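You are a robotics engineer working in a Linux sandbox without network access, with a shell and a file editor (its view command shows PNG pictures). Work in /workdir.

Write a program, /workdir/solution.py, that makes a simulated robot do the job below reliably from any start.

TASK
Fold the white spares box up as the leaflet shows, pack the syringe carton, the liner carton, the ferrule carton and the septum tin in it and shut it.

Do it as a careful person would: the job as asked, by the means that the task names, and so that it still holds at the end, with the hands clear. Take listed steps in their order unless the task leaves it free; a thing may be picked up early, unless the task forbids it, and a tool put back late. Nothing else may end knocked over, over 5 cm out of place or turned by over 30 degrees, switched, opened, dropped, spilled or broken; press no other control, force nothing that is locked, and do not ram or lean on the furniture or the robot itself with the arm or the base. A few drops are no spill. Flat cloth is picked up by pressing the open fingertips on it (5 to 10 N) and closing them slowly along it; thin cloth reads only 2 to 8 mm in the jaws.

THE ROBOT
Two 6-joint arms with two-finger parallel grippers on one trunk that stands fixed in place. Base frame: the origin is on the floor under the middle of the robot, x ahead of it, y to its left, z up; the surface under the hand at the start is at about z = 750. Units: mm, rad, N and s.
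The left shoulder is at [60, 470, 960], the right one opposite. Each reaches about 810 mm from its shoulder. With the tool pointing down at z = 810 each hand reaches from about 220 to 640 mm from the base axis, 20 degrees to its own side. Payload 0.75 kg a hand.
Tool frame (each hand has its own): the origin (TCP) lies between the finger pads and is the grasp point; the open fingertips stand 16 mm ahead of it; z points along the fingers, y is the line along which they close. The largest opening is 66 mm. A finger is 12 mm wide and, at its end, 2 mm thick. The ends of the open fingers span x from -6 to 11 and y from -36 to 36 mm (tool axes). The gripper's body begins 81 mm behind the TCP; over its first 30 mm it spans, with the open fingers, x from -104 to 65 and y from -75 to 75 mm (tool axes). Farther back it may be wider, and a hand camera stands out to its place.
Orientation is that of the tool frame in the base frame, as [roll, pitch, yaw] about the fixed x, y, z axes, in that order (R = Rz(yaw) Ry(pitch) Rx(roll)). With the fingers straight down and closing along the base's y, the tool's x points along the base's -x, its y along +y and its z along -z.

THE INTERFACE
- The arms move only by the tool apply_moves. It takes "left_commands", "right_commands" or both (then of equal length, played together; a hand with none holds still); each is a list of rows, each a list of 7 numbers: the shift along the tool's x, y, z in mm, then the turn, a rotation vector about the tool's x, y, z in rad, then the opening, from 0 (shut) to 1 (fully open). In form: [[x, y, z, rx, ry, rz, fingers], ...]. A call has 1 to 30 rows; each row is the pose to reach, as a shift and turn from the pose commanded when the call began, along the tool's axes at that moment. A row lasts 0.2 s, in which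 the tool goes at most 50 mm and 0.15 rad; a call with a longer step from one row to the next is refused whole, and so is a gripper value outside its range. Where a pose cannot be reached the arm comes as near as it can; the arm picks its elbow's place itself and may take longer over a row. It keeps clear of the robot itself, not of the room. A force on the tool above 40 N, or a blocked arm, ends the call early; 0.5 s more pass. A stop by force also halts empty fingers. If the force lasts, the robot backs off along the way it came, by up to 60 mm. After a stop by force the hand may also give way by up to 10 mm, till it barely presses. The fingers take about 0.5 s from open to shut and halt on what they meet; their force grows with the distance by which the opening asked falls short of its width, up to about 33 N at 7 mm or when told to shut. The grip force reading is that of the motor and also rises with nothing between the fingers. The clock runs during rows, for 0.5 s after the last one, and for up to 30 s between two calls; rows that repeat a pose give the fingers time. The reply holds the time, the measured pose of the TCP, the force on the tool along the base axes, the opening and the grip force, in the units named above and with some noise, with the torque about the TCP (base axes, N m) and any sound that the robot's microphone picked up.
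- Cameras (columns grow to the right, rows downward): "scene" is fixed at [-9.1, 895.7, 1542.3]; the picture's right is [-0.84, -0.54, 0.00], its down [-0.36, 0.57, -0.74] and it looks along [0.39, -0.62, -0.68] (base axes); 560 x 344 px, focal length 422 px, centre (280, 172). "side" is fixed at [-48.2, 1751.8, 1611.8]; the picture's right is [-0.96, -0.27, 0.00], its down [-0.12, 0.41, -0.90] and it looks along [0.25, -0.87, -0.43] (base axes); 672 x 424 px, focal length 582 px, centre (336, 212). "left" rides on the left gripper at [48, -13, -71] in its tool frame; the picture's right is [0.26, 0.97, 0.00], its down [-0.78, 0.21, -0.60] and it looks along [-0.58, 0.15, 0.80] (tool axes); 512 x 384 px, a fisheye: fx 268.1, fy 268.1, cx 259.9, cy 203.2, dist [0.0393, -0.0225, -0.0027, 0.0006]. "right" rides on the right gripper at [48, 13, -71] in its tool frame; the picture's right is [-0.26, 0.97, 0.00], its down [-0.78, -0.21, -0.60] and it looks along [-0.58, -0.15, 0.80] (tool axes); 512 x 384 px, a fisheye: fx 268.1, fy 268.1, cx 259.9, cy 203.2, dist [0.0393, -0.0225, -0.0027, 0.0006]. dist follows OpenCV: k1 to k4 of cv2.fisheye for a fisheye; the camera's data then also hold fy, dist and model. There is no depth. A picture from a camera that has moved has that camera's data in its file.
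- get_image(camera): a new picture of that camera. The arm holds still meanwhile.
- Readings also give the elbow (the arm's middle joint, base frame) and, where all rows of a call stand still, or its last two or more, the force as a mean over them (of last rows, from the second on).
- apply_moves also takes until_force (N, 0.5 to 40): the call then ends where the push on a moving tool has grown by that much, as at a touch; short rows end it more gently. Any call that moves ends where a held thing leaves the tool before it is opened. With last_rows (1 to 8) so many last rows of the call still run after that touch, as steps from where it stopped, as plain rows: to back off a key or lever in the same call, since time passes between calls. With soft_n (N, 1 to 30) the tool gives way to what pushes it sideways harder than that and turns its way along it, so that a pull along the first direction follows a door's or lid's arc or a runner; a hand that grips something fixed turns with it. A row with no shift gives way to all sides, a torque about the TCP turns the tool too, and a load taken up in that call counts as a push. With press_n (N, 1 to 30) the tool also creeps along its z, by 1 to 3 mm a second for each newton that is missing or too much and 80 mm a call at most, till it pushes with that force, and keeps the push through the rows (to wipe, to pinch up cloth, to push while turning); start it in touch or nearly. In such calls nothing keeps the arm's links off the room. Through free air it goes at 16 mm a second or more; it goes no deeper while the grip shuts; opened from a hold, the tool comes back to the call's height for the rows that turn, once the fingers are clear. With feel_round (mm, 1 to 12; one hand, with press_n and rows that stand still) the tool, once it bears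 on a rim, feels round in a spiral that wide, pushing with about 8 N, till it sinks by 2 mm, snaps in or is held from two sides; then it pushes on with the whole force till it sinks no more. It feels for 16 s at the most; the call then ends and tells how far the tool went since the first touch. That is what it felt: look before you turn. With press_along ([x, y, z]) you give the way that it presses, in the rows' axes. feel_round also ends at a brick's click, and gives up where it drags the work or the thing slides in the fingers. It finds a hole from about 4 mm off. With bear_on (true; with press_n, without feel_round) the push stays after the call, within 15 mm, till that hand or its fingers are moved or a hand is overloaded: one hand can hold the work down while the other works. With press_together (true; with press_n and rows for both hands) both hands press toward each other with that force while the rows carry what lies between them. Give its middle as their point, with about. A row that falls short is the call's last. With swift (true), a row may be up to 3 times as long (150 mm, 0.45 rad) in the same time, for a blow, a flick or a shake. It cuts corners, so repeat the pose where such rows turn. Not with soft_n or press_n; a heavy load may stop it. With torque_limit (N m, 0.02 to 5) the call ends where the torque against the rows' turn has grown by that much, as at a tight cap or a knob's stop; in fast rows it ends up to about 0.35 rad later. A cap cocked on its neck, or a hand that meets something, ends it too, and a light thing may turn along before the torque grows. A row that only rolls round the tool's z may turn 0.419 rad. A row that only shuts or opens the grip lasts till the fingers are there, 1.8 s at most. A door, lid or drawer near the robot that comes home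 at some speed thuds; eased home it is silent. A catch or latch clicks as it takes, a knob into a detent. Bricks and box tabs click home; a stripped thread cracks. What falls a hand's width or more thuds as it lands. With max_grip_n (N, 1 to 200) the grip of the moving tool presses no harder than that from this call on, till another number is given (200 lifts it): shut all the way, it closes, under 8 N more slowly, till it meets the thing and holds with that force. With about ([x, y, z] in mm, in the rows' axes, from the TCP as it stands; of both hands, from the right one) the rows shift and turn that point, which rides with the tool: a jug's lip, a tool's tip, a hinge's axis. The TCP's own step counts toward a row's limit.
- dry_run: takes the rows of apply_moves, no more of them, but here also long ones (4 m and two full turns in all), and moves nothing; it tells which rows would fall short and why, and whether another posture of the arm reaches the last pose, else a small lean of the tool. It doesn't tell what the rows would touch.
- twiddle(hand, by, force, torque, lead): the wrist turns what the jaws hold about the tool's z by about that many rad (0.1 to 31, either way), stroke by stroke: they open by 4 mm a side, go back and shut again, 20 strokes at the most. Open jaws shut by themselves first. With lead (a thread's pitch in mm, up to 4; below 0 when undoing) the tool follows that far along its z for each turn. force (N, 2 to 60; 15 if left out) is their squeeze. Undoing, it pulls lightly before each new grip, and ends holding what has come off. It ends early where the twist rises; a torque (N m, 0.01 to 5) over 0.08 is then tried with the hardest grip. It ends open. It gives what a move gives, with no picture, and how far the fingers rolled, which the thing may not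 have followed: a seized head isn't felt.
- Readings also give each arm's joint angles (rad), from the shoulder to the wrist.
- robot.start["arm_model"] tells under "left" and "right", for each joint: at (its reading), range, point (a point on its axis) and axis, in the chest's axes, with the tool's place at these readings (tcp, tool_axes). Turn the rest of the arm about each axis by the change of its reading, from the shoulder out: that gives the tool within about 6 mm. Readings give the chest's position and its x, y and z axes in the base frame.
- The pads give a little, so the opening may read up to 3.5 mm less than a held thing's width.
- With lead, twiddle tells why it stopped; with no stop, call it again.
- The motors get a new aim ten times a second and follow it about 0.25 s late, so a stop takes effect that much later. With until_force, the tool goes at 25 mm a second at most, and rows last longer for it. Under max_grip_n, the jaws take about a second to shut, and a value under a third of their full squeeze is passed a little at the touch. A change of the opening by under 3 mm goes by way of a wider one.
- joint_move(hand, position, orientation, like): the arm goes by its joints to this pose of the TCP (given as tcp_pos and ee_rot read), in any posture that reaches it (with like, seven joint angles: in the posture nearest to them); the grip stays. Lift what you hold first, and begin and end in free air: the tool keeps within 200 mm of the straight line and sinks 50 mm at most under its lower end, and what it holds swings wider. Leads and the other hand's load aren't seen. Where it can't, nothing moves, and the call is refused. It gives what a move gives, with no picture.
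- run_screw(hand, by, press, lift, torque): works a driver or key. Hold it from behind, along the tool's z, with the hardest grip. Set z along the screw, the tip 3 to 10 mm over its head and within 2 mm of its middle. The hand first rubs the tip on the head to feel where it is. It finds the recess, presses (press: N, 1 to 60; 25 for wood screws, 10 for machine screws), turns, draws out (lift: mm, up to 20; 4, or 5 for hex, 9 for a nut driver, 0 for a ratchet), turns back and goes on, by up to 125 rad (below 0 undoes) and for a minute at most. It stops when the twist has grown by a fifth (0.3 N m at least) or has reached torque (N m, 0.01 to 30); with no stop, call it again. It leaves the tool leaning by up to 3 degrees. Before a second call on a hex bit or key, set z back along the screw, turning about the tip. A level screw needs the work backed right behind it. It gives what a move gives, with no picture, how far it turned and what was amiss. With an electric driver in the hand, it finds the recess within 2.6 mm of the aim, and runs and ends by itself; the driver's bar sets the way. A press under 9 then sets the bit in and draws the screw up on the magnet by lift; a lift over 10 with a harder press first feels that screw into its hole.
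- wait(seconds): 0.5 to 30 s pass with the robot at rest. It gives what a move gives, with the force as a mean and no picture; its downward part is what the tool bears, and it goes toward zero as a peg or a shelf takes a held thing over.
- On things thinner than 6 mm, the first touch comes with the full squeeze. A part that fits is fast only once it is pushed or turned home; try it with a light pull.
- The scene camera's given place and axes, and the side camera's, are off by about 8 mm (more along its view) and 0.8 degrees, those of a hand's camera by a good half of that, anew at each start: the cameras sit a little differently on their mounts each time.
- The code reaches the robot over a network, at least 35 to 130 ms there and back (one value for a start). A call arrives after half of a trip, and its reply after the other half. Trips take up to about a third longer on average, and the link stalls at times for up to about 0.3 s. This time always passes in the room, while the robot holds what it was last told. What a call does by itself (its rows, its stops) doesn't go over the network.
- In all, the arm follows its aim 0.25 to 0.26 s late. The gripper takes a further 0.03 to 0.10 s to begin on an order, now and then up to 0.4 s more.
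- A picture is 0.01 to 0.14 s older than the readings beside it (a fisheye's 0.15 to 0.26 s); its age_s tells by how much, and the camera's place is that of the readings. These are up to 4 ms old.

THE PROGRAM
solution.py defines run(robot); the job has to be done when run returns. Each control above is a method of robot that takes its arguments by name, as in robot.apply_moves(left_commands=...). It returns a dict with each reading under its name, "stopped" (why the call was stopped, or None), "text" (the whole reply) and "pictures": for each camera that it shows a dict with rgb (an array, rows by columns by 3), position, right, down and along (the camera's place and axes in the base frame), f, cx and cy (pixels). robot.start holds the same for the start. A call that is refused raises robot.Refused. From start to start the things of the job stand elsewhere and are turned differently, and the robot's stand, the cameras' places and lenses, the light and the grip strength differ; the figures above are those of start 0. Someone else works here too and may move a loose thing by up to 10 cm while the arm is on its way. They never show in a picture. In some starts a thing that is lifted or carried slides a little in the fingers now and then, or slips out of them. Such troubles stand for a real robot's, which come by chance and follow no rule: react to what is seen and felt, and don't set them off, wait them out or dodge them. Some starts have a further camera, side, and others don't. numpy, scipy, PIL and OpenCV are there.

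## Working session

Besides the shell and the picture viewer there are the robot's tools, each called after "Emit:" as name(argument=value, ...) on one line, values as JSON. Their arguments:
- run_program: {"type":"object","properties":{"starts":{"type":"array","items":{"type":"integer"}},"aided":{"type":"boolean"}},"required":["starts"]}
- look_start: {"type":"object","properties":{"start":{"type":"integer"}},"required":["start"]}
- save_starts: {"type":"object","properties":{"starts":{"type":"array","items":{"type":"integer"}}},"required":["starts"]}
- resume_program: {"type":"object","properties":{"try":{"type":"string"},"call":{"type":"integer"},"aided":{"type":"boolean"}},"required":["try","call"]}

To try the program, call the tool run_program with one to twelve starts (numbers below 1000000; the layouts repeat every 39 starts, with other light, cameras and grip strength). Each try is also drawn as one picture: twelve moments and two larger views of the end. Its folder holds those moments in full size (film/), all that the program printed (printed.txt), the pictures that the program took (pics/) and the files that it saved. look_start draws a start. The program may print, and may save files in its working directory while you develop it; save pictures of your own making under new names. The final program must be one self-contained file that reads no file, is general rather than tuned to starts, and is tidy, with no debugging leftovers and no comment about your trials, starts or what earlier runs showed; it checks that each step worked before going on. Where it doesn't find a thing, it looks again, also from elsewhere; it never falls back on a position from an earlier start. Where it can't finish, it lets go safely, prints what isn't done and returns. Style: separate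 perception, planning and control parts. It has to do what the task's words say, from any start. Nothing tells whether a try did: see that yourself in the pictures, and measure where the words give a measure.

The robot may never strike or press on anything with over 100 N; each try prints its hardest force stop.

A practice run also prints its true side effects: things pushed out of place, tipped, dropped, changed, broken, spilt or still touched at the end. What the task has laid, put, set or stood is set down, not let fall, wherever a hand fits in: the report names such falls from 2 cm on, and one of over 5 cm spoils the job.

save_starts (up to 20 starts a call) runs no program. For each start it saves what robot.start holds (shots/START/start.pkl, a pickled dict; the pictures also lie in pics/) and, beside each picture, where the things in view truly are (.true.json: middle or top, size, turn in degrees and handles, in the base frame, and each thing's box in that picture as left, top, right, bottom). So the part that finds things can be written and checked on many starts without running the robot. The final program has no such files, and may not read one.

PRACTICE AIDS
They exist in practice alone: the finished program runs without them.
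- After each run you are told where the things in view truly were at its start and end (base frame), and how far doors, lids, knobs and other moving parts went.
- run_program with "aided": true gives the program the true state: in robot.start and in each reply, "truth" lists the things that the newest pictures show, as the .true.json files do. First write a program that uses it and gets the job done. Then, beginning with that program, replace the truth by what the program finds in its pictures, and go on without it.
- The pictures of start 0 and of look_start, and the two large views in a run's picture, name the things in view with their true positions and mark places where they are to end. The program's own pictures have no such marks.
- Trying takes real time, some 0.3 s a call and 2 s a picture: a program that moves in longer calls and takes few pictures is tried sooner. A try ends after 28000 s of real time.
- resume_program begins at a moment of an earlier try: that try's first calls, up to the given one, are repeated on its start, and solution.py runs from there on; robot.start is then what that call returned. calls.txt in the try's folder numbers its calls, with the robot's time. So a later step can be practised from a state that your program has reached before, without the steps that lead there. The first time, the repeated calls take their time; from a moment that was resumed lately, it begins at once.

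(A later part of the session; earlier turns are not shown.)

```bash
cd /workdir; for e in 20 21 22 23; do echo "== e$e"; cat exp/e$e.py | cut -c1-240; done; for r in $(ls runs | grep -E '^03[0-6]|^04[0-3]'); do echo "== $r"; ls runs/$r | tr '\n' ' '; grep -E 'inner|\[f' runs/$r/more.txt runs/$r/printed.txt 2>/dev/null | cut -d: -f2- | cut -c1-520 | head -8; done
```

```text
== e20
RESUME = '/workdir/runs/031_start0/state_b.pkl'
def experiment(R):
    tr, L = R.tracker, R.left; flip = R.extra['flip']
    try: roll_over(R, flip)
    except Trouble as e: recover(R, e); flush()
    tlook(R, Crease(tr.floor(), 'front', flip).tool((0, 0, 130), 0)); flush(tr_str(R.robot)); save_state(R, 'c', flip=flip)
== e21
RESUME = '/workdir/runs/031_start0/state_b.pkl'
def experiment(R):
    tr, L = R.tracker, R.left; flip = R.extra['flip']
    try: grip_raise(R, flip)
    except Trouble as e: recover(R, e); flush()
    tlook(R, Crease(tr.floor(), 'front', flip).tool((20, 0, 140), 0)); flush(tr_str(R.robot)); save_state(R, 'c', flip=flip)
    try: roll_over(R, flip)
    except Trouble as e: recover(R, e); flush()
    tlook(R, Crease(tr.floor(), 'front', flip).tool((0, 0, 140), 0)); flush(tr_str(R.robot)); save_state(R, 'd', flip=flip)
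== e22
RESUME = '/workdir/runs/031_start0/state_b.pkl'
def experiment(R):
    tr, L = R.tracker, R.left; flip = R.extra['flip']
    for k in range(4):
        try: clamp2(R, flip)
        except Trouble as e: recover(R, e)
        flush(); tlook(R, Crease(tr.floor(), 'front', flip).tool((20, 0, 140), 0)); flush(tr_str(R.robot))
        if true_angle(R, 'front') > 46: break
    save_state(R, 'c', flip=flip)
    try: roll_over(R, flip)
    except Trouble as e: recover(R, e); flush()
    tlook(R, Crease(tr.floor(), 'front', flip).tool((0, 0, 140), 0)); flush(tr_str(R.robot)); save_state(R, 'd', flip=flip)
== e23
RESUME = '/workdir/runs/031_start0/state_b.pkl'
def experiment(R):
    tr, L = R.tracker, R.left; flip = R.extra['flip']
    for roll in (46, 24):
        try: clamp2(R, flip, roll=roll)
        except Trouble as e: recover(R, e)
        flush(); tlook(R, Crease(tr.floor(), 'front', flip).tool((20, 0, 140), 0)); flush(tr_str(R.robot))
    save_state(R, 'c', flip=flip)
    try: roll_over(R, flip)
    except Trouble as e: recover(R, e); flush()
    tlook(R, Crease(tr.floor(), 'front', flip).tool((0, 0, 140), 0)); flush(tr_str(R.robot)); save_state(R, 'd', flip=flip)
== 030_start0
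calls.txt film film.png log.pkl more.txt pics printed.txt solution.py state_a.pkl state_b.pkl -1 36.306967731065 [373, 350, 751] y0 t0 side_l=84 ear_lf=83 top=1 inner=79 ear_lb=77 side_r=84 ear_rb=84 ear_rf=84 142[140d w1.6 g33 i-27,23.4 o-26,24.7 F6] [377, 348, 751] y-1 t0 held[142d w1.6 g33 i-27 F6] rest[80d w19.8 g0 i-8 F-7]
drag 380 270 5 [378, 324, 752] y1 t0 side_l=84 ear_lf=83 top=1 inner=79 ear_lb=77 side_r=84 ear_rb=84 ear_rf=84 see0.94 F13 F6
see0.89 [f0 t1+79 e83,84 s84,84 y324 z0 w66 g0 F5] [f0 t1+80 e83,84 s84,84 y332 z0 w66 g0 F2] N28[0d w66.1 g1 i-8,-0.8 o58,-1.1 F17] s[0d w62.2 g1 i-7,-1.0 o55,-1.3 F24] [f0 t2+81 e83,84 s84,84 y333 z1 w62 g1 F24] (14, 14)[f7 t2+89 e83,84 s84,84 y332 z1 w62 g1 F24] (40, 40)[f2 t4+105 e83,84 s84,84 y331 z1 w62 g0 F9] (40, 70)[f0 t5+113 e83,84 s84,84 y332 z1 w51 g0 F8] (40, 88)[f-0 t4+116 e83,84 s84,84 y343 z1 w39 g0 F7] [f-0 t4+117 e83,84 s84,84 y344 z0 w39 g0 F7] [f0 t2+79 e83,84 s84,84 y346 z1 w66 g0 F-7] [f0 t2+7
[380, 346, 752] y1 t0 side_l=84 ear_lf=83 top=2 inner=79 ear_lb=77 side_r=84 ear_rb=84 ear_rf=84 see0.97
== 031_start0
calls.txt film film.png log.pkl more.txt pics printed.txt solution.py state_a.pkl state_b.pkl -1 36.306967731065 [374, 351, 751] y-1 t0 side_l=84 front=0 ear_lf=83 top=1 inner=79 side_r=84 ear_rb=84 ear_rf=84 152[143d w1.7 g33 i-30,24.7 o-29,26.3 F22] [380, 347, 751] y-1 t0 held[143d w1.7 g33 i-30 F22] rest[80d w19.6 g0 i-9 F-7]
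drag 380 280 5 [383, 288, 752] y1 t0 side_l=84 ear_lf=83 top=1 inner=79 ear_lb=77 side_r=84 ear_rb=84 ear_rf=84 see0.94 F18 F13
{} see0.95 [f0 t2+81 e83,84 s84,84 y295 z0 w66 g0 F4] N30[0d w66.1 g1 i-7,-0.9 o59,-1.4 F18] s[0d w60.3 g10 i-5,-0.8 o55,-1.2 F23] [f0 t3+88 e83,84 s84,84 y296 z1 w60 g10 F23] 14[f14 t3+89 e83,84 s84,84 y296 z1 w60 g8 F22] 40[f40 t4+89 e83,84 s84,84 y296 z0 w58 g6 F14] 55[f40 t4+89 e83,84 s84,84 y296 z0 w58 g11 F15] 70[f40 t8+101 e83,84 s84,84 y296 z0 w54 g16 F16] 80[f39 t11+108 e83,84 s84,84 y298 z0 w50 g23 F19] 88[f39 t11+107 e84,84 s84,84 y298 z0 w46 g32 F24] [f39 t11+107 e84,84 s84,84 y299 z0 w46 g32 F24] [f10 
[382, 307, 752] y2 t0 side_l=84 front=10 ear_lf=84 top=2 inner=79 ear_lb=77 side_r=84 ear_rb=84 ear_rf=84 see0.92
{'c': 0, 'force': 10} [f10 t1+79 e84,84 s84,84 y309 z1 w66 g1 F5] N29[10d w65.6 g0 i-4,0.1 o61,-0.1 F16] s[11d w63.6 g9 i-4,0.1 o60,0.2 F20] [f11 t1+79 e84,84 s84,84 y309 z0 w64 g9 F20] 14[f26 t1+79 e84,84 s84,84 y309 z0 w63 g8 F22] 40[f51 t2+79 e84,84 s84,84 y312 z0 w55 g10 F10] 55[f42 t2+83 e84,84 s84,84 y313 z0 w59 g0 F10] 70[f42 t4+89 e84,84 s84,84 y313 z0 w55 g12 F14] 80[f42 t9+98 e84,84 s84,84 y314 z0 w51 g16 F19] 88[f42 t12+105 e84,84 s84,84 y314 z1 w46 g20 F19] [f42 t11+105 e84,84 s84,84 y315 z1 w46 g20 F19
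[383, 316, 752] y2 t0 side_l=84 front=19 ear_lf=84 top=2 inner=79 ear_lb=77 side_r=84 ear_rb=84 ear_rf=84 see0.93
{'c': 55, 'want': 22} [f19 t2+79 e84,84 s84,84 y316 z1 w66 g0 F4] N38[18d w65.9 g0 i-7,-0.3 o59,-0.6 F18] s[25d w56.6 g8 i-3,-0.5 o53,-0.5 F25] [f25 t1+80 e84,84 s84,84 y318 z1 w57 g8 F25] 14[f40 t1+80 e84,84 s84,84 y318 z1 w56 g4 F24] TR stopped in row 4 (left hand): the held thing left the tool; the comman
[381, 324, 752] y2 t0 side_l=84 front=22 ear_lf=84 top=1 inner=80 ear_lb=77 side_r=84 ear_rb=84 ear_rf=84 see0.96
== 032_start0
calls.txt film film.png log.pkl more.txt pics printed.txt solution.py state_c.pkl [f22 t1+80 e84,84 s84,84 y324 z1 w66 g0 F3] 22,81[f22 t1+80 e84,84 s84,84 y324 z1 w66 g0 F-5] 39,87[f23 t1+81 e84,84 s84,84 y341 z0 w66 g0 F-5] 56,93[f24 t2+80 e84,84 s84,84 y354 z1 w66 g0 F-4] 73,99[f24 t2+80 e84,84 s84,84 y354 z1 w66 g0 F-5] 90,105[f24 t2+80 e84,84 s84,84 y354 z1 w66 g0 F-6] 120[f24 t2+80 e84,84 s84,84 y354 z1 w66 g0 F3] 135[f24 t2+80 e84,84 s84,84 y354 z1 w66 g0 F4]
135/30[f23 t1+79 e84,84 s84,84 y376 z0 w30 g0 F-6] 150/22[f23 t1+79 e84,84 s84,84 y380 z0 w21 g0 F-5] 165/13[f22 t0+77 e84,84 s84,84 y381 z0 w14 g0 F-7] [f19 t-1+72 e84,84 s84,84 y383 z1 w2 g33 F-0] [f18 t-1+73 e84,84 s84,84 y384 z1 w2 g34 F4] [f18 t-1+73 e84,84 s84,84 y384 z1 w25 g0 F2] [f18 t-1+73 e84,84 s84,84 y384 z1 w25 g0 F-9]
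[379, 384, 752] y1 t0 side_l=84 front=18 ear_lf=84 top=-1 inner=73 side_r=84 ear_rf=84 see0.98
== 033_start0
calls.txt film film.png log.pkl more.txt pics printed.txt solution.py state_c.pkl state_d.pkl [f21 t2+80 e84,84 s84,84 y326 z1 w2 g33 F4] 36,89[f28 t2+93 e84,84 s84,84 y329 z5 w2 g33 F3] 51,89[f30 t3+101 e84,84 s84,84 y336 z10 w2 g33 F5] 65,87[f33 t4+109 e84,84 s84,84 y345 z12 w2 g33 F4] 79,73[f33 t4+109 e84,84 s84,84 y358 z14 w2 g33 F-11] 93,59[f33 t4+108 e84,84 s84,84 y372 z14 w2 g33 F-10] [f33 t4+108 e84,84 s84,84 y372 z16 w2 g33 F-10] [f29 t3+91 e84,84 s84,84 y339 z11 w2 g33 F-8] [f23 t1+80 e84,84 s84,84 y339 z0 w24 g0 F-7]
[385, 339, 751] y2 t0 side_l=84 front=23 ear_lf=84 top=1 inner=80 ear_lb=77 side_r=84 ear_rb=83 ear_rf=84 see0.93
[f23 t1+80 e84,84 s84,84 y339 z0 w66 g0 F5] 23,81[f23 t1+80 e84,84 s84,84 y339 z0 w66 g0 F5] 23,96[f21 t2+84 e84,84 s84,84 y348 z1 w66 g0 F-4] 26,102[f21 t2+84 e84,84 s84,84 y355 z0 w66 g0 F-5] 56,108[f23 t2+86 e84,84 s84,84 y385 z0 w66 g0 F-4] 90,112[f22 t2+88 e84,84 s84,84 y423 z0 w66 g0 F-5] 90,125[f21 t2+83 e84,84 s84,84 y424 z1 w66 g0 F4] 90,135[f20 t2+80 e84,84 s84,84 y425 z1 w66 g0 F3]
135/30[f20 t2+80 e84,84 s84,84 y425 z1 w29 g0 F-6] 150/22[f20 t2+80 e84,84 s84,84 y425 z1 w22 g0 F-6] 165/13[f20 t2+80 e84,84 s84,84 y425 z1 w13 g0 F-6] [f20 t2+80 e84,84 s84,84 y425 z1 w0 g25 F-5] [f20 t2+80 e84,84 s84,84 y425 z1 w0 g25 F2] [f21 t2+82 e84,84 s84,84 y426 z0 w25 g0 F2] [f21 t2+80 e84,84 s84,84 y427 z0 w25 g0 F-8]
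[382, 427, 751] y2 t0 side_l=84 front=21 ear_lf=84 top=2 inner=80 side_r=84 ear_rf=84 see0.95
== 034_start0
calls.txt film film.png log.pkl more.txt pics printed.txt solution.py state_c.pkl state_d.pkl [f22 t1+80 e84,84 s84,84 y324 z1 w65 g0 F4] N20[22d w65.4 g1 i-6,-0.2 o60,0.6 F20] [f23 t1+79 e84,84 s84,84 y324 z0 w59 g8 F19] 24[f46 t1+79 e84,84 s84,84 y327 z0 w53 g10 F13] 46[f71 t2+79 e86,86 s83,83 y325 z0 w48 g6 F7] [f71 t2+79 e86,86 s83,83 y325 z0 w48 g6 F7] [f41 t2+79 e86,86 s83,83 y325 z1 w43 g6 F8] [f39 t1+79 e86,86 s83,83 y324 z0 w66 g0 F-9]
[383, 324, 751] y2 t0 side_l=83 front=39 ear_lf=86 top=1 inner=79 ear_lb=77 side_r=83 ear_rb=83 ear_rf=86 see0.90
[f39 t1+79 e86,86 s83,83 y324 z0 w60 g0 F5] N20[39d w60.1 g0 i-7,0.1 o53,0.8 F21] [f49 t1+79 e86,86 s83,83 y323 z0 w43 g6 F24] 24[f85 t-0+72 e89,89 s83,83 y321 z0 w25 g3 F11] 46[f106 t5+66 e150,150 s67,67 y319 z3 w24 g7 F7] [f108 t3+64 e147,147 s62,62 y319 z2 w24 g7 F7] [f78 t0+66 e88,88 s70,70 y317 z1 w22 g6 F6] [f63 t0+67 e88,88 s70,70 y319 z0 w66 g0 F-8]
[385, 319, 751] y3 t0 side_l=70 front=63 ear_lf=88 inner=67 ear_lb=77 side_r=70 ear_rb=83 ear_rf=88 see0.91
[f63 t0+67 e88,88 s70,70 y319 z0 w66 g0 F5] 63,67[f63 t0+67 e88,88 s70,70 y319 z0 w66 g0 F6] 63,82[f62 t0+78 e88,88 s70,70 y319 z0 w66 g0 F-1] 66,102[f65 t2+94 e90,90 s70,70 y319 z0 w66 g0 F9] 76,108[f74 t2+94 e104,104 s71,71 y319 z0 w66 g0 F4] 90,112[f88 t2+93 e128,128 s78,78 y317 z0 w66 g0 F6] 90,125[f94 t3+92 e139,139 s84,84 y312 z0 w66 g0 F22] 90,135[f94 t3+92 e139,139 s84,84 y309 z0 w66 g0 F28]
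135/30[f94 t-2+97 e138,139 s84,84 y303 z0 w34 g16 F13] 150/22[f94 t-4+100 e138,139 s84,84 y303 z0 w32 g33 F26] 165/13[f94 t-2+98 e138,139 s84,84 y303 z0 w32 g33 F36] TR stopped in row 2 (left hand): the force on the tool passed its limit a
[395, 309, 751] y3 t0 side_l=84 front=63 ear_lf=88 top=2 inner=80 ear_lb=77 side_r=85 ear_rb=83 ear_rf=88 see0.89
== 035_start0
calls.txt film film.png log.pkl more.txt pics printed.txt solution.py state_c.pkl state_d.pkl [f22 t1+80 e84,84 s84,84 y324 z1 w65 g0 F4] N20[22d w65.3 g0 i-6,-0.1 o59,0.7 F18] [f23 t1+79 e84,84 s84,84 y324 z0 w60 g9 F19] 24[f46 t1+79 e84,84 s84,84 y326 z0 w53 g9 F13] 46[f70 t2+79 e86,86 s83,83 y325 z0 w48 g8 F9] [f70 t2+79 e86,86 s83,83 y325 z0 w48 g8 F9] [f40 t2+79 e86,86 s83,83 y325 z1 w44 g6 F10] [f39 t1+79 e86,86 s83,83 y324 z1 w66 g0 F-8]
[383, 324, 752] y2 t0 side_l=83 front=39 ear_lf=86 top=1 inner=79 ear_lb=77 side_r=83 ear_rb=83 ear_rf=86 see0.89
[f39 t1+79 e86,86 s83,83 y324 z1 w60 g0 F5] N20[39d w59.7 g0 i-7,-0.6 o53,0.1 F21] [f49 t1+79 e86,86 s83,83 y323 z0 w44 g4 F22] 12[f73 t1+79 e87,87 s83,83 y321 z0 w31 g3 F15] 24[f89 t0+67 e90,90 s83,83 y319 z0 w24 g8 F11] [f89 t0+67 e90,90 s83,83 y319 z0 w24 g8 F11] [f70 t0+68 e87,87 s83,83 y319 z1 w23 g7 F5] [f51 t0+68 e87,87 s83,83 y318 z0 w66 g0 F-8]
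[384, 318, 751] y3 t0 side_l=83 front=51 ear_lf=87 inner=68 ear_lb=77 side_r=83 ear_rb=83 ear_rf=87 see0.91
[f51 t0+68 e87,87 s83,83 y318 z0 w66 g0 F5] 51,68[f51 t0+69 e87,87 s83,83 y318 z0 w66 g0 F6] 51,84[f50 t1+79 e87,87 s83,83 y318 z1 w66 g0 F-5] 54,102[f52 t2+94 e87,87 s83,83 y319 z0 w66 g0 F-3] 70,108[f63 t3+102 e87,87 s83,83 y322 z0 w66 g0 F-4] 90,112[f78 t4+107 e102,102 s86,86 y322 z0 w66 g1 F3] 90,125[f81 t5+116 e96,96 s91,91 y322 z0 w66 g0 F6] 90,135[f81 t5+119 e91,91 s91,91 y321 z0 w66 g2 F13]
135/30[f82 t-0+126 e90,90 s91,91 y317 z1 w33 g17 F-3] 150/22[f84 t-2+129 e89,89 s91,91 y316 z0 w32 g28 F7] 165/13[f90 t12+140 e90,90 s91,91 y313 z1 w16 g15 F2] [f91 t24+136 e90,90 s91,91 y313 z0 w14 g27 F9] [f91 t33+132 e90,90 s91,91 y313 z0 w12 g22 F18] [f89 t20+130 e90,90 s90,90 y310 z0 w25 g2 F6] [f88 t18+124 e89,89 s89,89 y304 z53 w25 g3 F-8]
[386, 312, 752] y3 t0 side_l=87 front=52 ear_lf=87 top=12 inner=81 ear_lb=77 side_r=87 ear_rb=83 ear_rf=87 see0.89
== 036_start0
calls.txt film film.png log.pkl more.txt pics printed.txt solution.py state_d.pkl [f51 t0+68 e87,87 s83,83 y318 z0 w66 g0 F5] (53.9, 100)[f52 t2+95 e87,87 s83,83 y318 z0 w66 g0 F-4] (92, 104)[f77 t4+104 e97,98 s84,84 y326 z0 w66 g0 F-2] (92, 115)[f78 t4+105 e98,98 s85,85 y324 z0 w66 g2 F13] (92, 125)[f79 t5+115 e93,93 s90,90 y323 z0 w66 g0 F6] (92, 135)[f78 t5+117 e90,90 s90,90 y320 z0 w66 g2 F13]
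135/29[f82 t-2+126 e92,92 s92,92 y316 z0 w34 g14 F1] 150/22[f84 t-4+131 e92,92 s92,92 y316 z0 w31 g27 F8] 160/16[f90 t10+140 e90,90 s91,91 y317 z1 w17 g4 F5] [f90 t11+140 e90,90 s91,91 y315 z1 w17 g9 F-2] 24[90d w16.2 g7 i-10,31.4 o6,31.6 F17] [f90 t18+138 e90,90 s91,91 y313 z0 w16 g7 F17] 19[91d w16.5 g8 i-10,26.3 o7,26.5 F19] [f91 t26+135 e90,90 s91,91 y312 z0 w16 g8 F19] 14[91d w16.7 g8 i-10,18.8 o7,19.1 F16] [f91 t33+132 e90,90 s91,91 y312 z0 w17 g8 F16] 9[91d w16.5 g8 i-10,12.0 o7,12.2 F14] [f91 t39+129 e90,90
[385, 320, 751] y4 t0 side_l=86 front=52 ear_lf=87 top=25 inner=82 ear_lb=77 side_r=86 ear_rb=83 ear_rf=87 see0.92
== 040_start0
calls.txt film film.png log.pkl more.txt pics printed.txt solution.py state_c.pkl state_top.pkl {} N27[80d w33.8 g1 i-17,-1.0 o17,-0.7 F23] c[90d w23.9 g4 i-15,-1.3 o9,-1.2 F22] [f-0 t3+87 e83,84 s84,84 y286 z1 w24 g4 F22] s[94d w22.6 g16 i-14,-1.2 o8,-1.0 F20] [f-0 t3+91 e83,84 s84,84 y286 z1 w23 g16 F20] 8[f-0 t8+102 e83,84 s84,84 y286 z1 w22 g13 F22] 15[f-0 t2+106 e83,84 s84,84 y292 z1 w9 g4 F13] 22[f-0 t1+111 e83,84 s84,84 y295 z1 w2 g15 F14] [f-0 t1+111 e83,84 s84,84 y296 z1 w2 g15 F14] [f-0 t1+79 e83,84 s84,84 y314 z1 w50 g0 F-9] [f-0 t1+79 e83,84 s84,84 y314 z1 w66 g0 F-6]
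[383, 314, 752] y2 t0 side_l=84 ear_lf=83 top=1 inner=79 side_r=84 ear_rf=84 see0.98
{'force': 22, 'roll': 30} N30[80d w34.0 g0 i-15,-0.4 o19,0.3 F20] c[85d w24.4 g2 i-14,-0.3 o11,0.1 F21] [f-0 t2+83 e83,84 s84,84 y312 z1 w24 g2 F21] s[96d w21.9 g19 i-13,-0.5 o8,-0.1 F17] [f-0 t4+92 e83,84 s84,84 y312 z1 w22 g19 F17] 11[f-0 t1+100 e83,84 s84,84 y321 z1 w4 g4 F12] 20[f-0 t2+107 e83,84 s84,84 y322 z0 w2 g18 F12] 30[f-0 t8+110 e83,84 s84,84 y326 z0 w2 g18 F8] [f-0 t8+110 e83,84 s84,84 y326 z0 w2 g18 F8] [f-0 t0+79 e83,84 s84,84 y339 z1 w50 g0 F-8] [f-0 t0+79 e83,84 s84,84 y339 z1 w66 g0 F-8]
[382, 339, 752] y1 t0 side_l=84 ear_lf=83 inner=79 side_r=84 ear_rf=84 see1.00
{'d': 16, 'force': 22, 'roll': 30, 'want': 26} N40[80d w38.3 g0 i-20,-0.1 o18,0.6 F25] c[88d w28.3 g3 i-18,-0.3 o10,-0.0 F27] [f-0 t2+86 e83,84 s84,84 y338 z1 w28 g3 F27] s[94d w27.4 g18 i-19,-0.3 o9,-0.1 F26] [f-0 t2+91 e83,84 s84,84 y338 z1 w27 g18 F26] 11[f-0 t0+104 e83,84 s84,84 y345 z1 w8 g8 F20] 20[f-0 t2+108 e83,84 s84,84 y348 z1 w2 g18 F15] 30[f-0 t8+111 e83,84 s84,84 y352 z0 w2 g18 F10] [f-0 t8+111 e83,84 s84,84 y352 z0 w2 g18 F10] [f-0 t1+79 e83,84 s84,84 y370 z1 w50 g0 F-8] [f-0 t1+79 e83,84 s84,84 y370 
[379, 370, 752] y1 t0 side_l=84 ear_lf=83 top=1 inner=79 side_r=84 ear_rf=84 see0.98
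[f0 t1+80 e83,84 s84,84 y375 z0 w66 g0 F5] N20[0d w65.7 g1 i-6,0.2 o60,1.2 F19] [f0 t2+88 e83,84 s84,84 y375 z1 w61 g5 F19] 24[f0 t3+101 e83,84 s84,84 y386 z0 w43 g0 F5] 46[f2 t5+108 e83,84 s84,84 y406 z0 w12 g2 F4] [f5 t7+118 e83,84 s84,84 y399 z0 w12 g2 F4] [f-0 t0+103 e83,84 s84,84 y402 z0 w3 g4 F2] [f-0 t1+79 e83,84 s84,84 y410 z1 w66 g0 F-8]
[377, 410, 752] y1 t0 side_l=84 ear_lf=83 top=1 inner=79 side_r=84 ear_rb=84 ear_rf=84 see0.94
== 041_start0
calls.txt film film.png log.pkl more.txt pics printed.txt solution.py state_p.pkl [f90 t58+121 e90,90 s90,90 y317 z1 w8 g22 F7] -13[90d w8.4 g22 i-14,20.1 o-6,18.2 F2] [f90 t58+121 e90,90 s90,90 y327 z22 w8 g22 F2] -26[90d w8.4 g22 i-17,25.1 o-9,21.4 F2] [f90 t58+121 e90,90 s90,90 y327 z44 w8 g22 F2] -39[90d w8.4 g23 i-17,31.0 o-10,25.7 F2] [f90 t59+121 e90,90 s90,90 y322 z67 w8 g23 F2] -52[90d w8.4 g23 i-15,34.8 o-10,28.2 F4] [f90 t59+121 e90,90 s90,90 y311 z85 w8 g23 F4]
N10[90d w8.4 g23 i-15,29.2 o-10,22.6 F4] [f90 t59+121 e90,90 s90,90 y310 z80 w8 g23 F4] N18[90d w8.4 g22 i-15,24.8 o-10,18.2 F4] [f90 t59+121 e90,90 s90,90 y311 z76 w8 g22 F4] N26[90d w8.4 g22 i-16,22.4 o-11,15.7 F4] [f90 t59+121 e90,90 s90,90 y312 z73 w8 g22 F4]
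[f52 t33+82 e87,87 s87,87 y321 z1 w64 g0 F8] [f52 t33+82 e87,87 s87,87 y321 z1 w66 g0 F-6]
== 042_start0
calls.txt film film.png log.pkl more.txt pics printed.txt solution.py state_p.pkl [f90 t48+125 e90,90 s90,90 y318 z1 w13 g6 F2] -13[89d w21.4 g2 i-20,21.8 o1,17.0 F3] [f89 t38+121 e90,90 s90,90 y318 z1 w21 g2 F3] -26[87d w30.3 g3 i-27,30.0 o0,16.7 F2] [f87 t32+111 e90,90 s90,90 y320 z1 w30 g3 F2] -39[82d w35.9 g8 i-29,39.4 o-1,16.8 F3] [f82 t25+105 e90,90 s89,89 y323 z1 w36 g8 F3] -52[70d w42.2 g6 i-26,49.9 o-0,16.5 F5] [f70 t26+93 e90,90 s89,89 y326 z0 w42 g6 F5]
N10[70d w38.3 g6 i-24,48.9 o-1,18.5 F13] [f70 t25+96 e90,90 s90,90 y328 z1 w38 g6 F13] N18[70d w38.9 g6 i-25,48.6 o-1,17.8 F18] [f70 t25+96 e90,90 s90,90 y328 z1 w39 g6 F18] N26[70d w39.3 g9 i-25,48.4 o-1,17.1 F23] [f70 t25+96 e90,90 s90,90 y328 z0 w39 g9 F23]
[f66 t26+94 e88,88 s89,89 y329 z0 w66 g0 F4] [f52 t25+82 e87,87 s87,87 y329 z0 w66 g0 F-6]
== 043_start0
calls.txt film film.png log.pkl more.txt pics printed.txt solution.py state_p.pkl state_v.pkl [f51 t0+68 e87,87 s83,83 y318 z0 w65 g0 F4] [f51 t2+91 e87,87 s83,83 y319 z0 w65 g0 F-3] [f69 t4+105 e90,90 s83,83 y331 z1 w65 g0 F-1] [f67 t5+114 e88,88 s90,90 y330 z1 w66 g1 F10] [f68 t5+114 e90,90 s90,90 y329 z4 w16 g13 F24] hard[42d w0.0 g26 i-3,44.0 o-3,44.0 F1] [f42 t2+81 e87,87 s87,87 y364 z1 w0 g26 F1] [f42 t2+80 e87,87 s87,87 y364 z1 w0 g26 F1]
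[f42 t2+80 e87,87 s87,86 y373 z1 w11 g0 F3] -12[42d w13.1 g0 i-14,43.5 o-1,40.6 F3] [f42 t2+80 e87,87 s86,86 y378 z1 w13 g0 F3] -25[42d w13.1 g0 i-13,50.1 o-1,44.5 F3] [f42 t2+80 e87,87 s86,86 y378 z1 w13 g0 F3] -38[42d w13.1 g0 i-12,53.9 o-1,45.8 F2] [f42 t2+80 e87,87 s86,86 y378 z1 w13 g0 F2] -50[42d w13.1 g0 i-10,55.1 o-1,45.0 F4] [f42 t2+80 e87,87 s86,86 y378 z1 w13 g0 F4]
N14[42d w13.1 g0 i-10,52.5 o-2,42.4 F5] [f42 t2+80 e87,87 s86,86 y378 z1 w13 g0 F5] N20[42d w13.1 g0 i-10,49.8 o-1,39.7 F4] [f42 t2+80 e87,87 s86,86 y378 z1 w13 g0 F4] N28[42d w13.1 g0 i-11,45.8 o-3,35.7 F4] [f42 t2+80 e87,87 s86,86 y378 z1 w13 g0 F4]
[f42 t2+80 e87,87 s86,86 y378 z1 w40 g0 F-7] [f42 t2+80 e87,87 s86,86 y378 z1 w66 g0 F-7]
```

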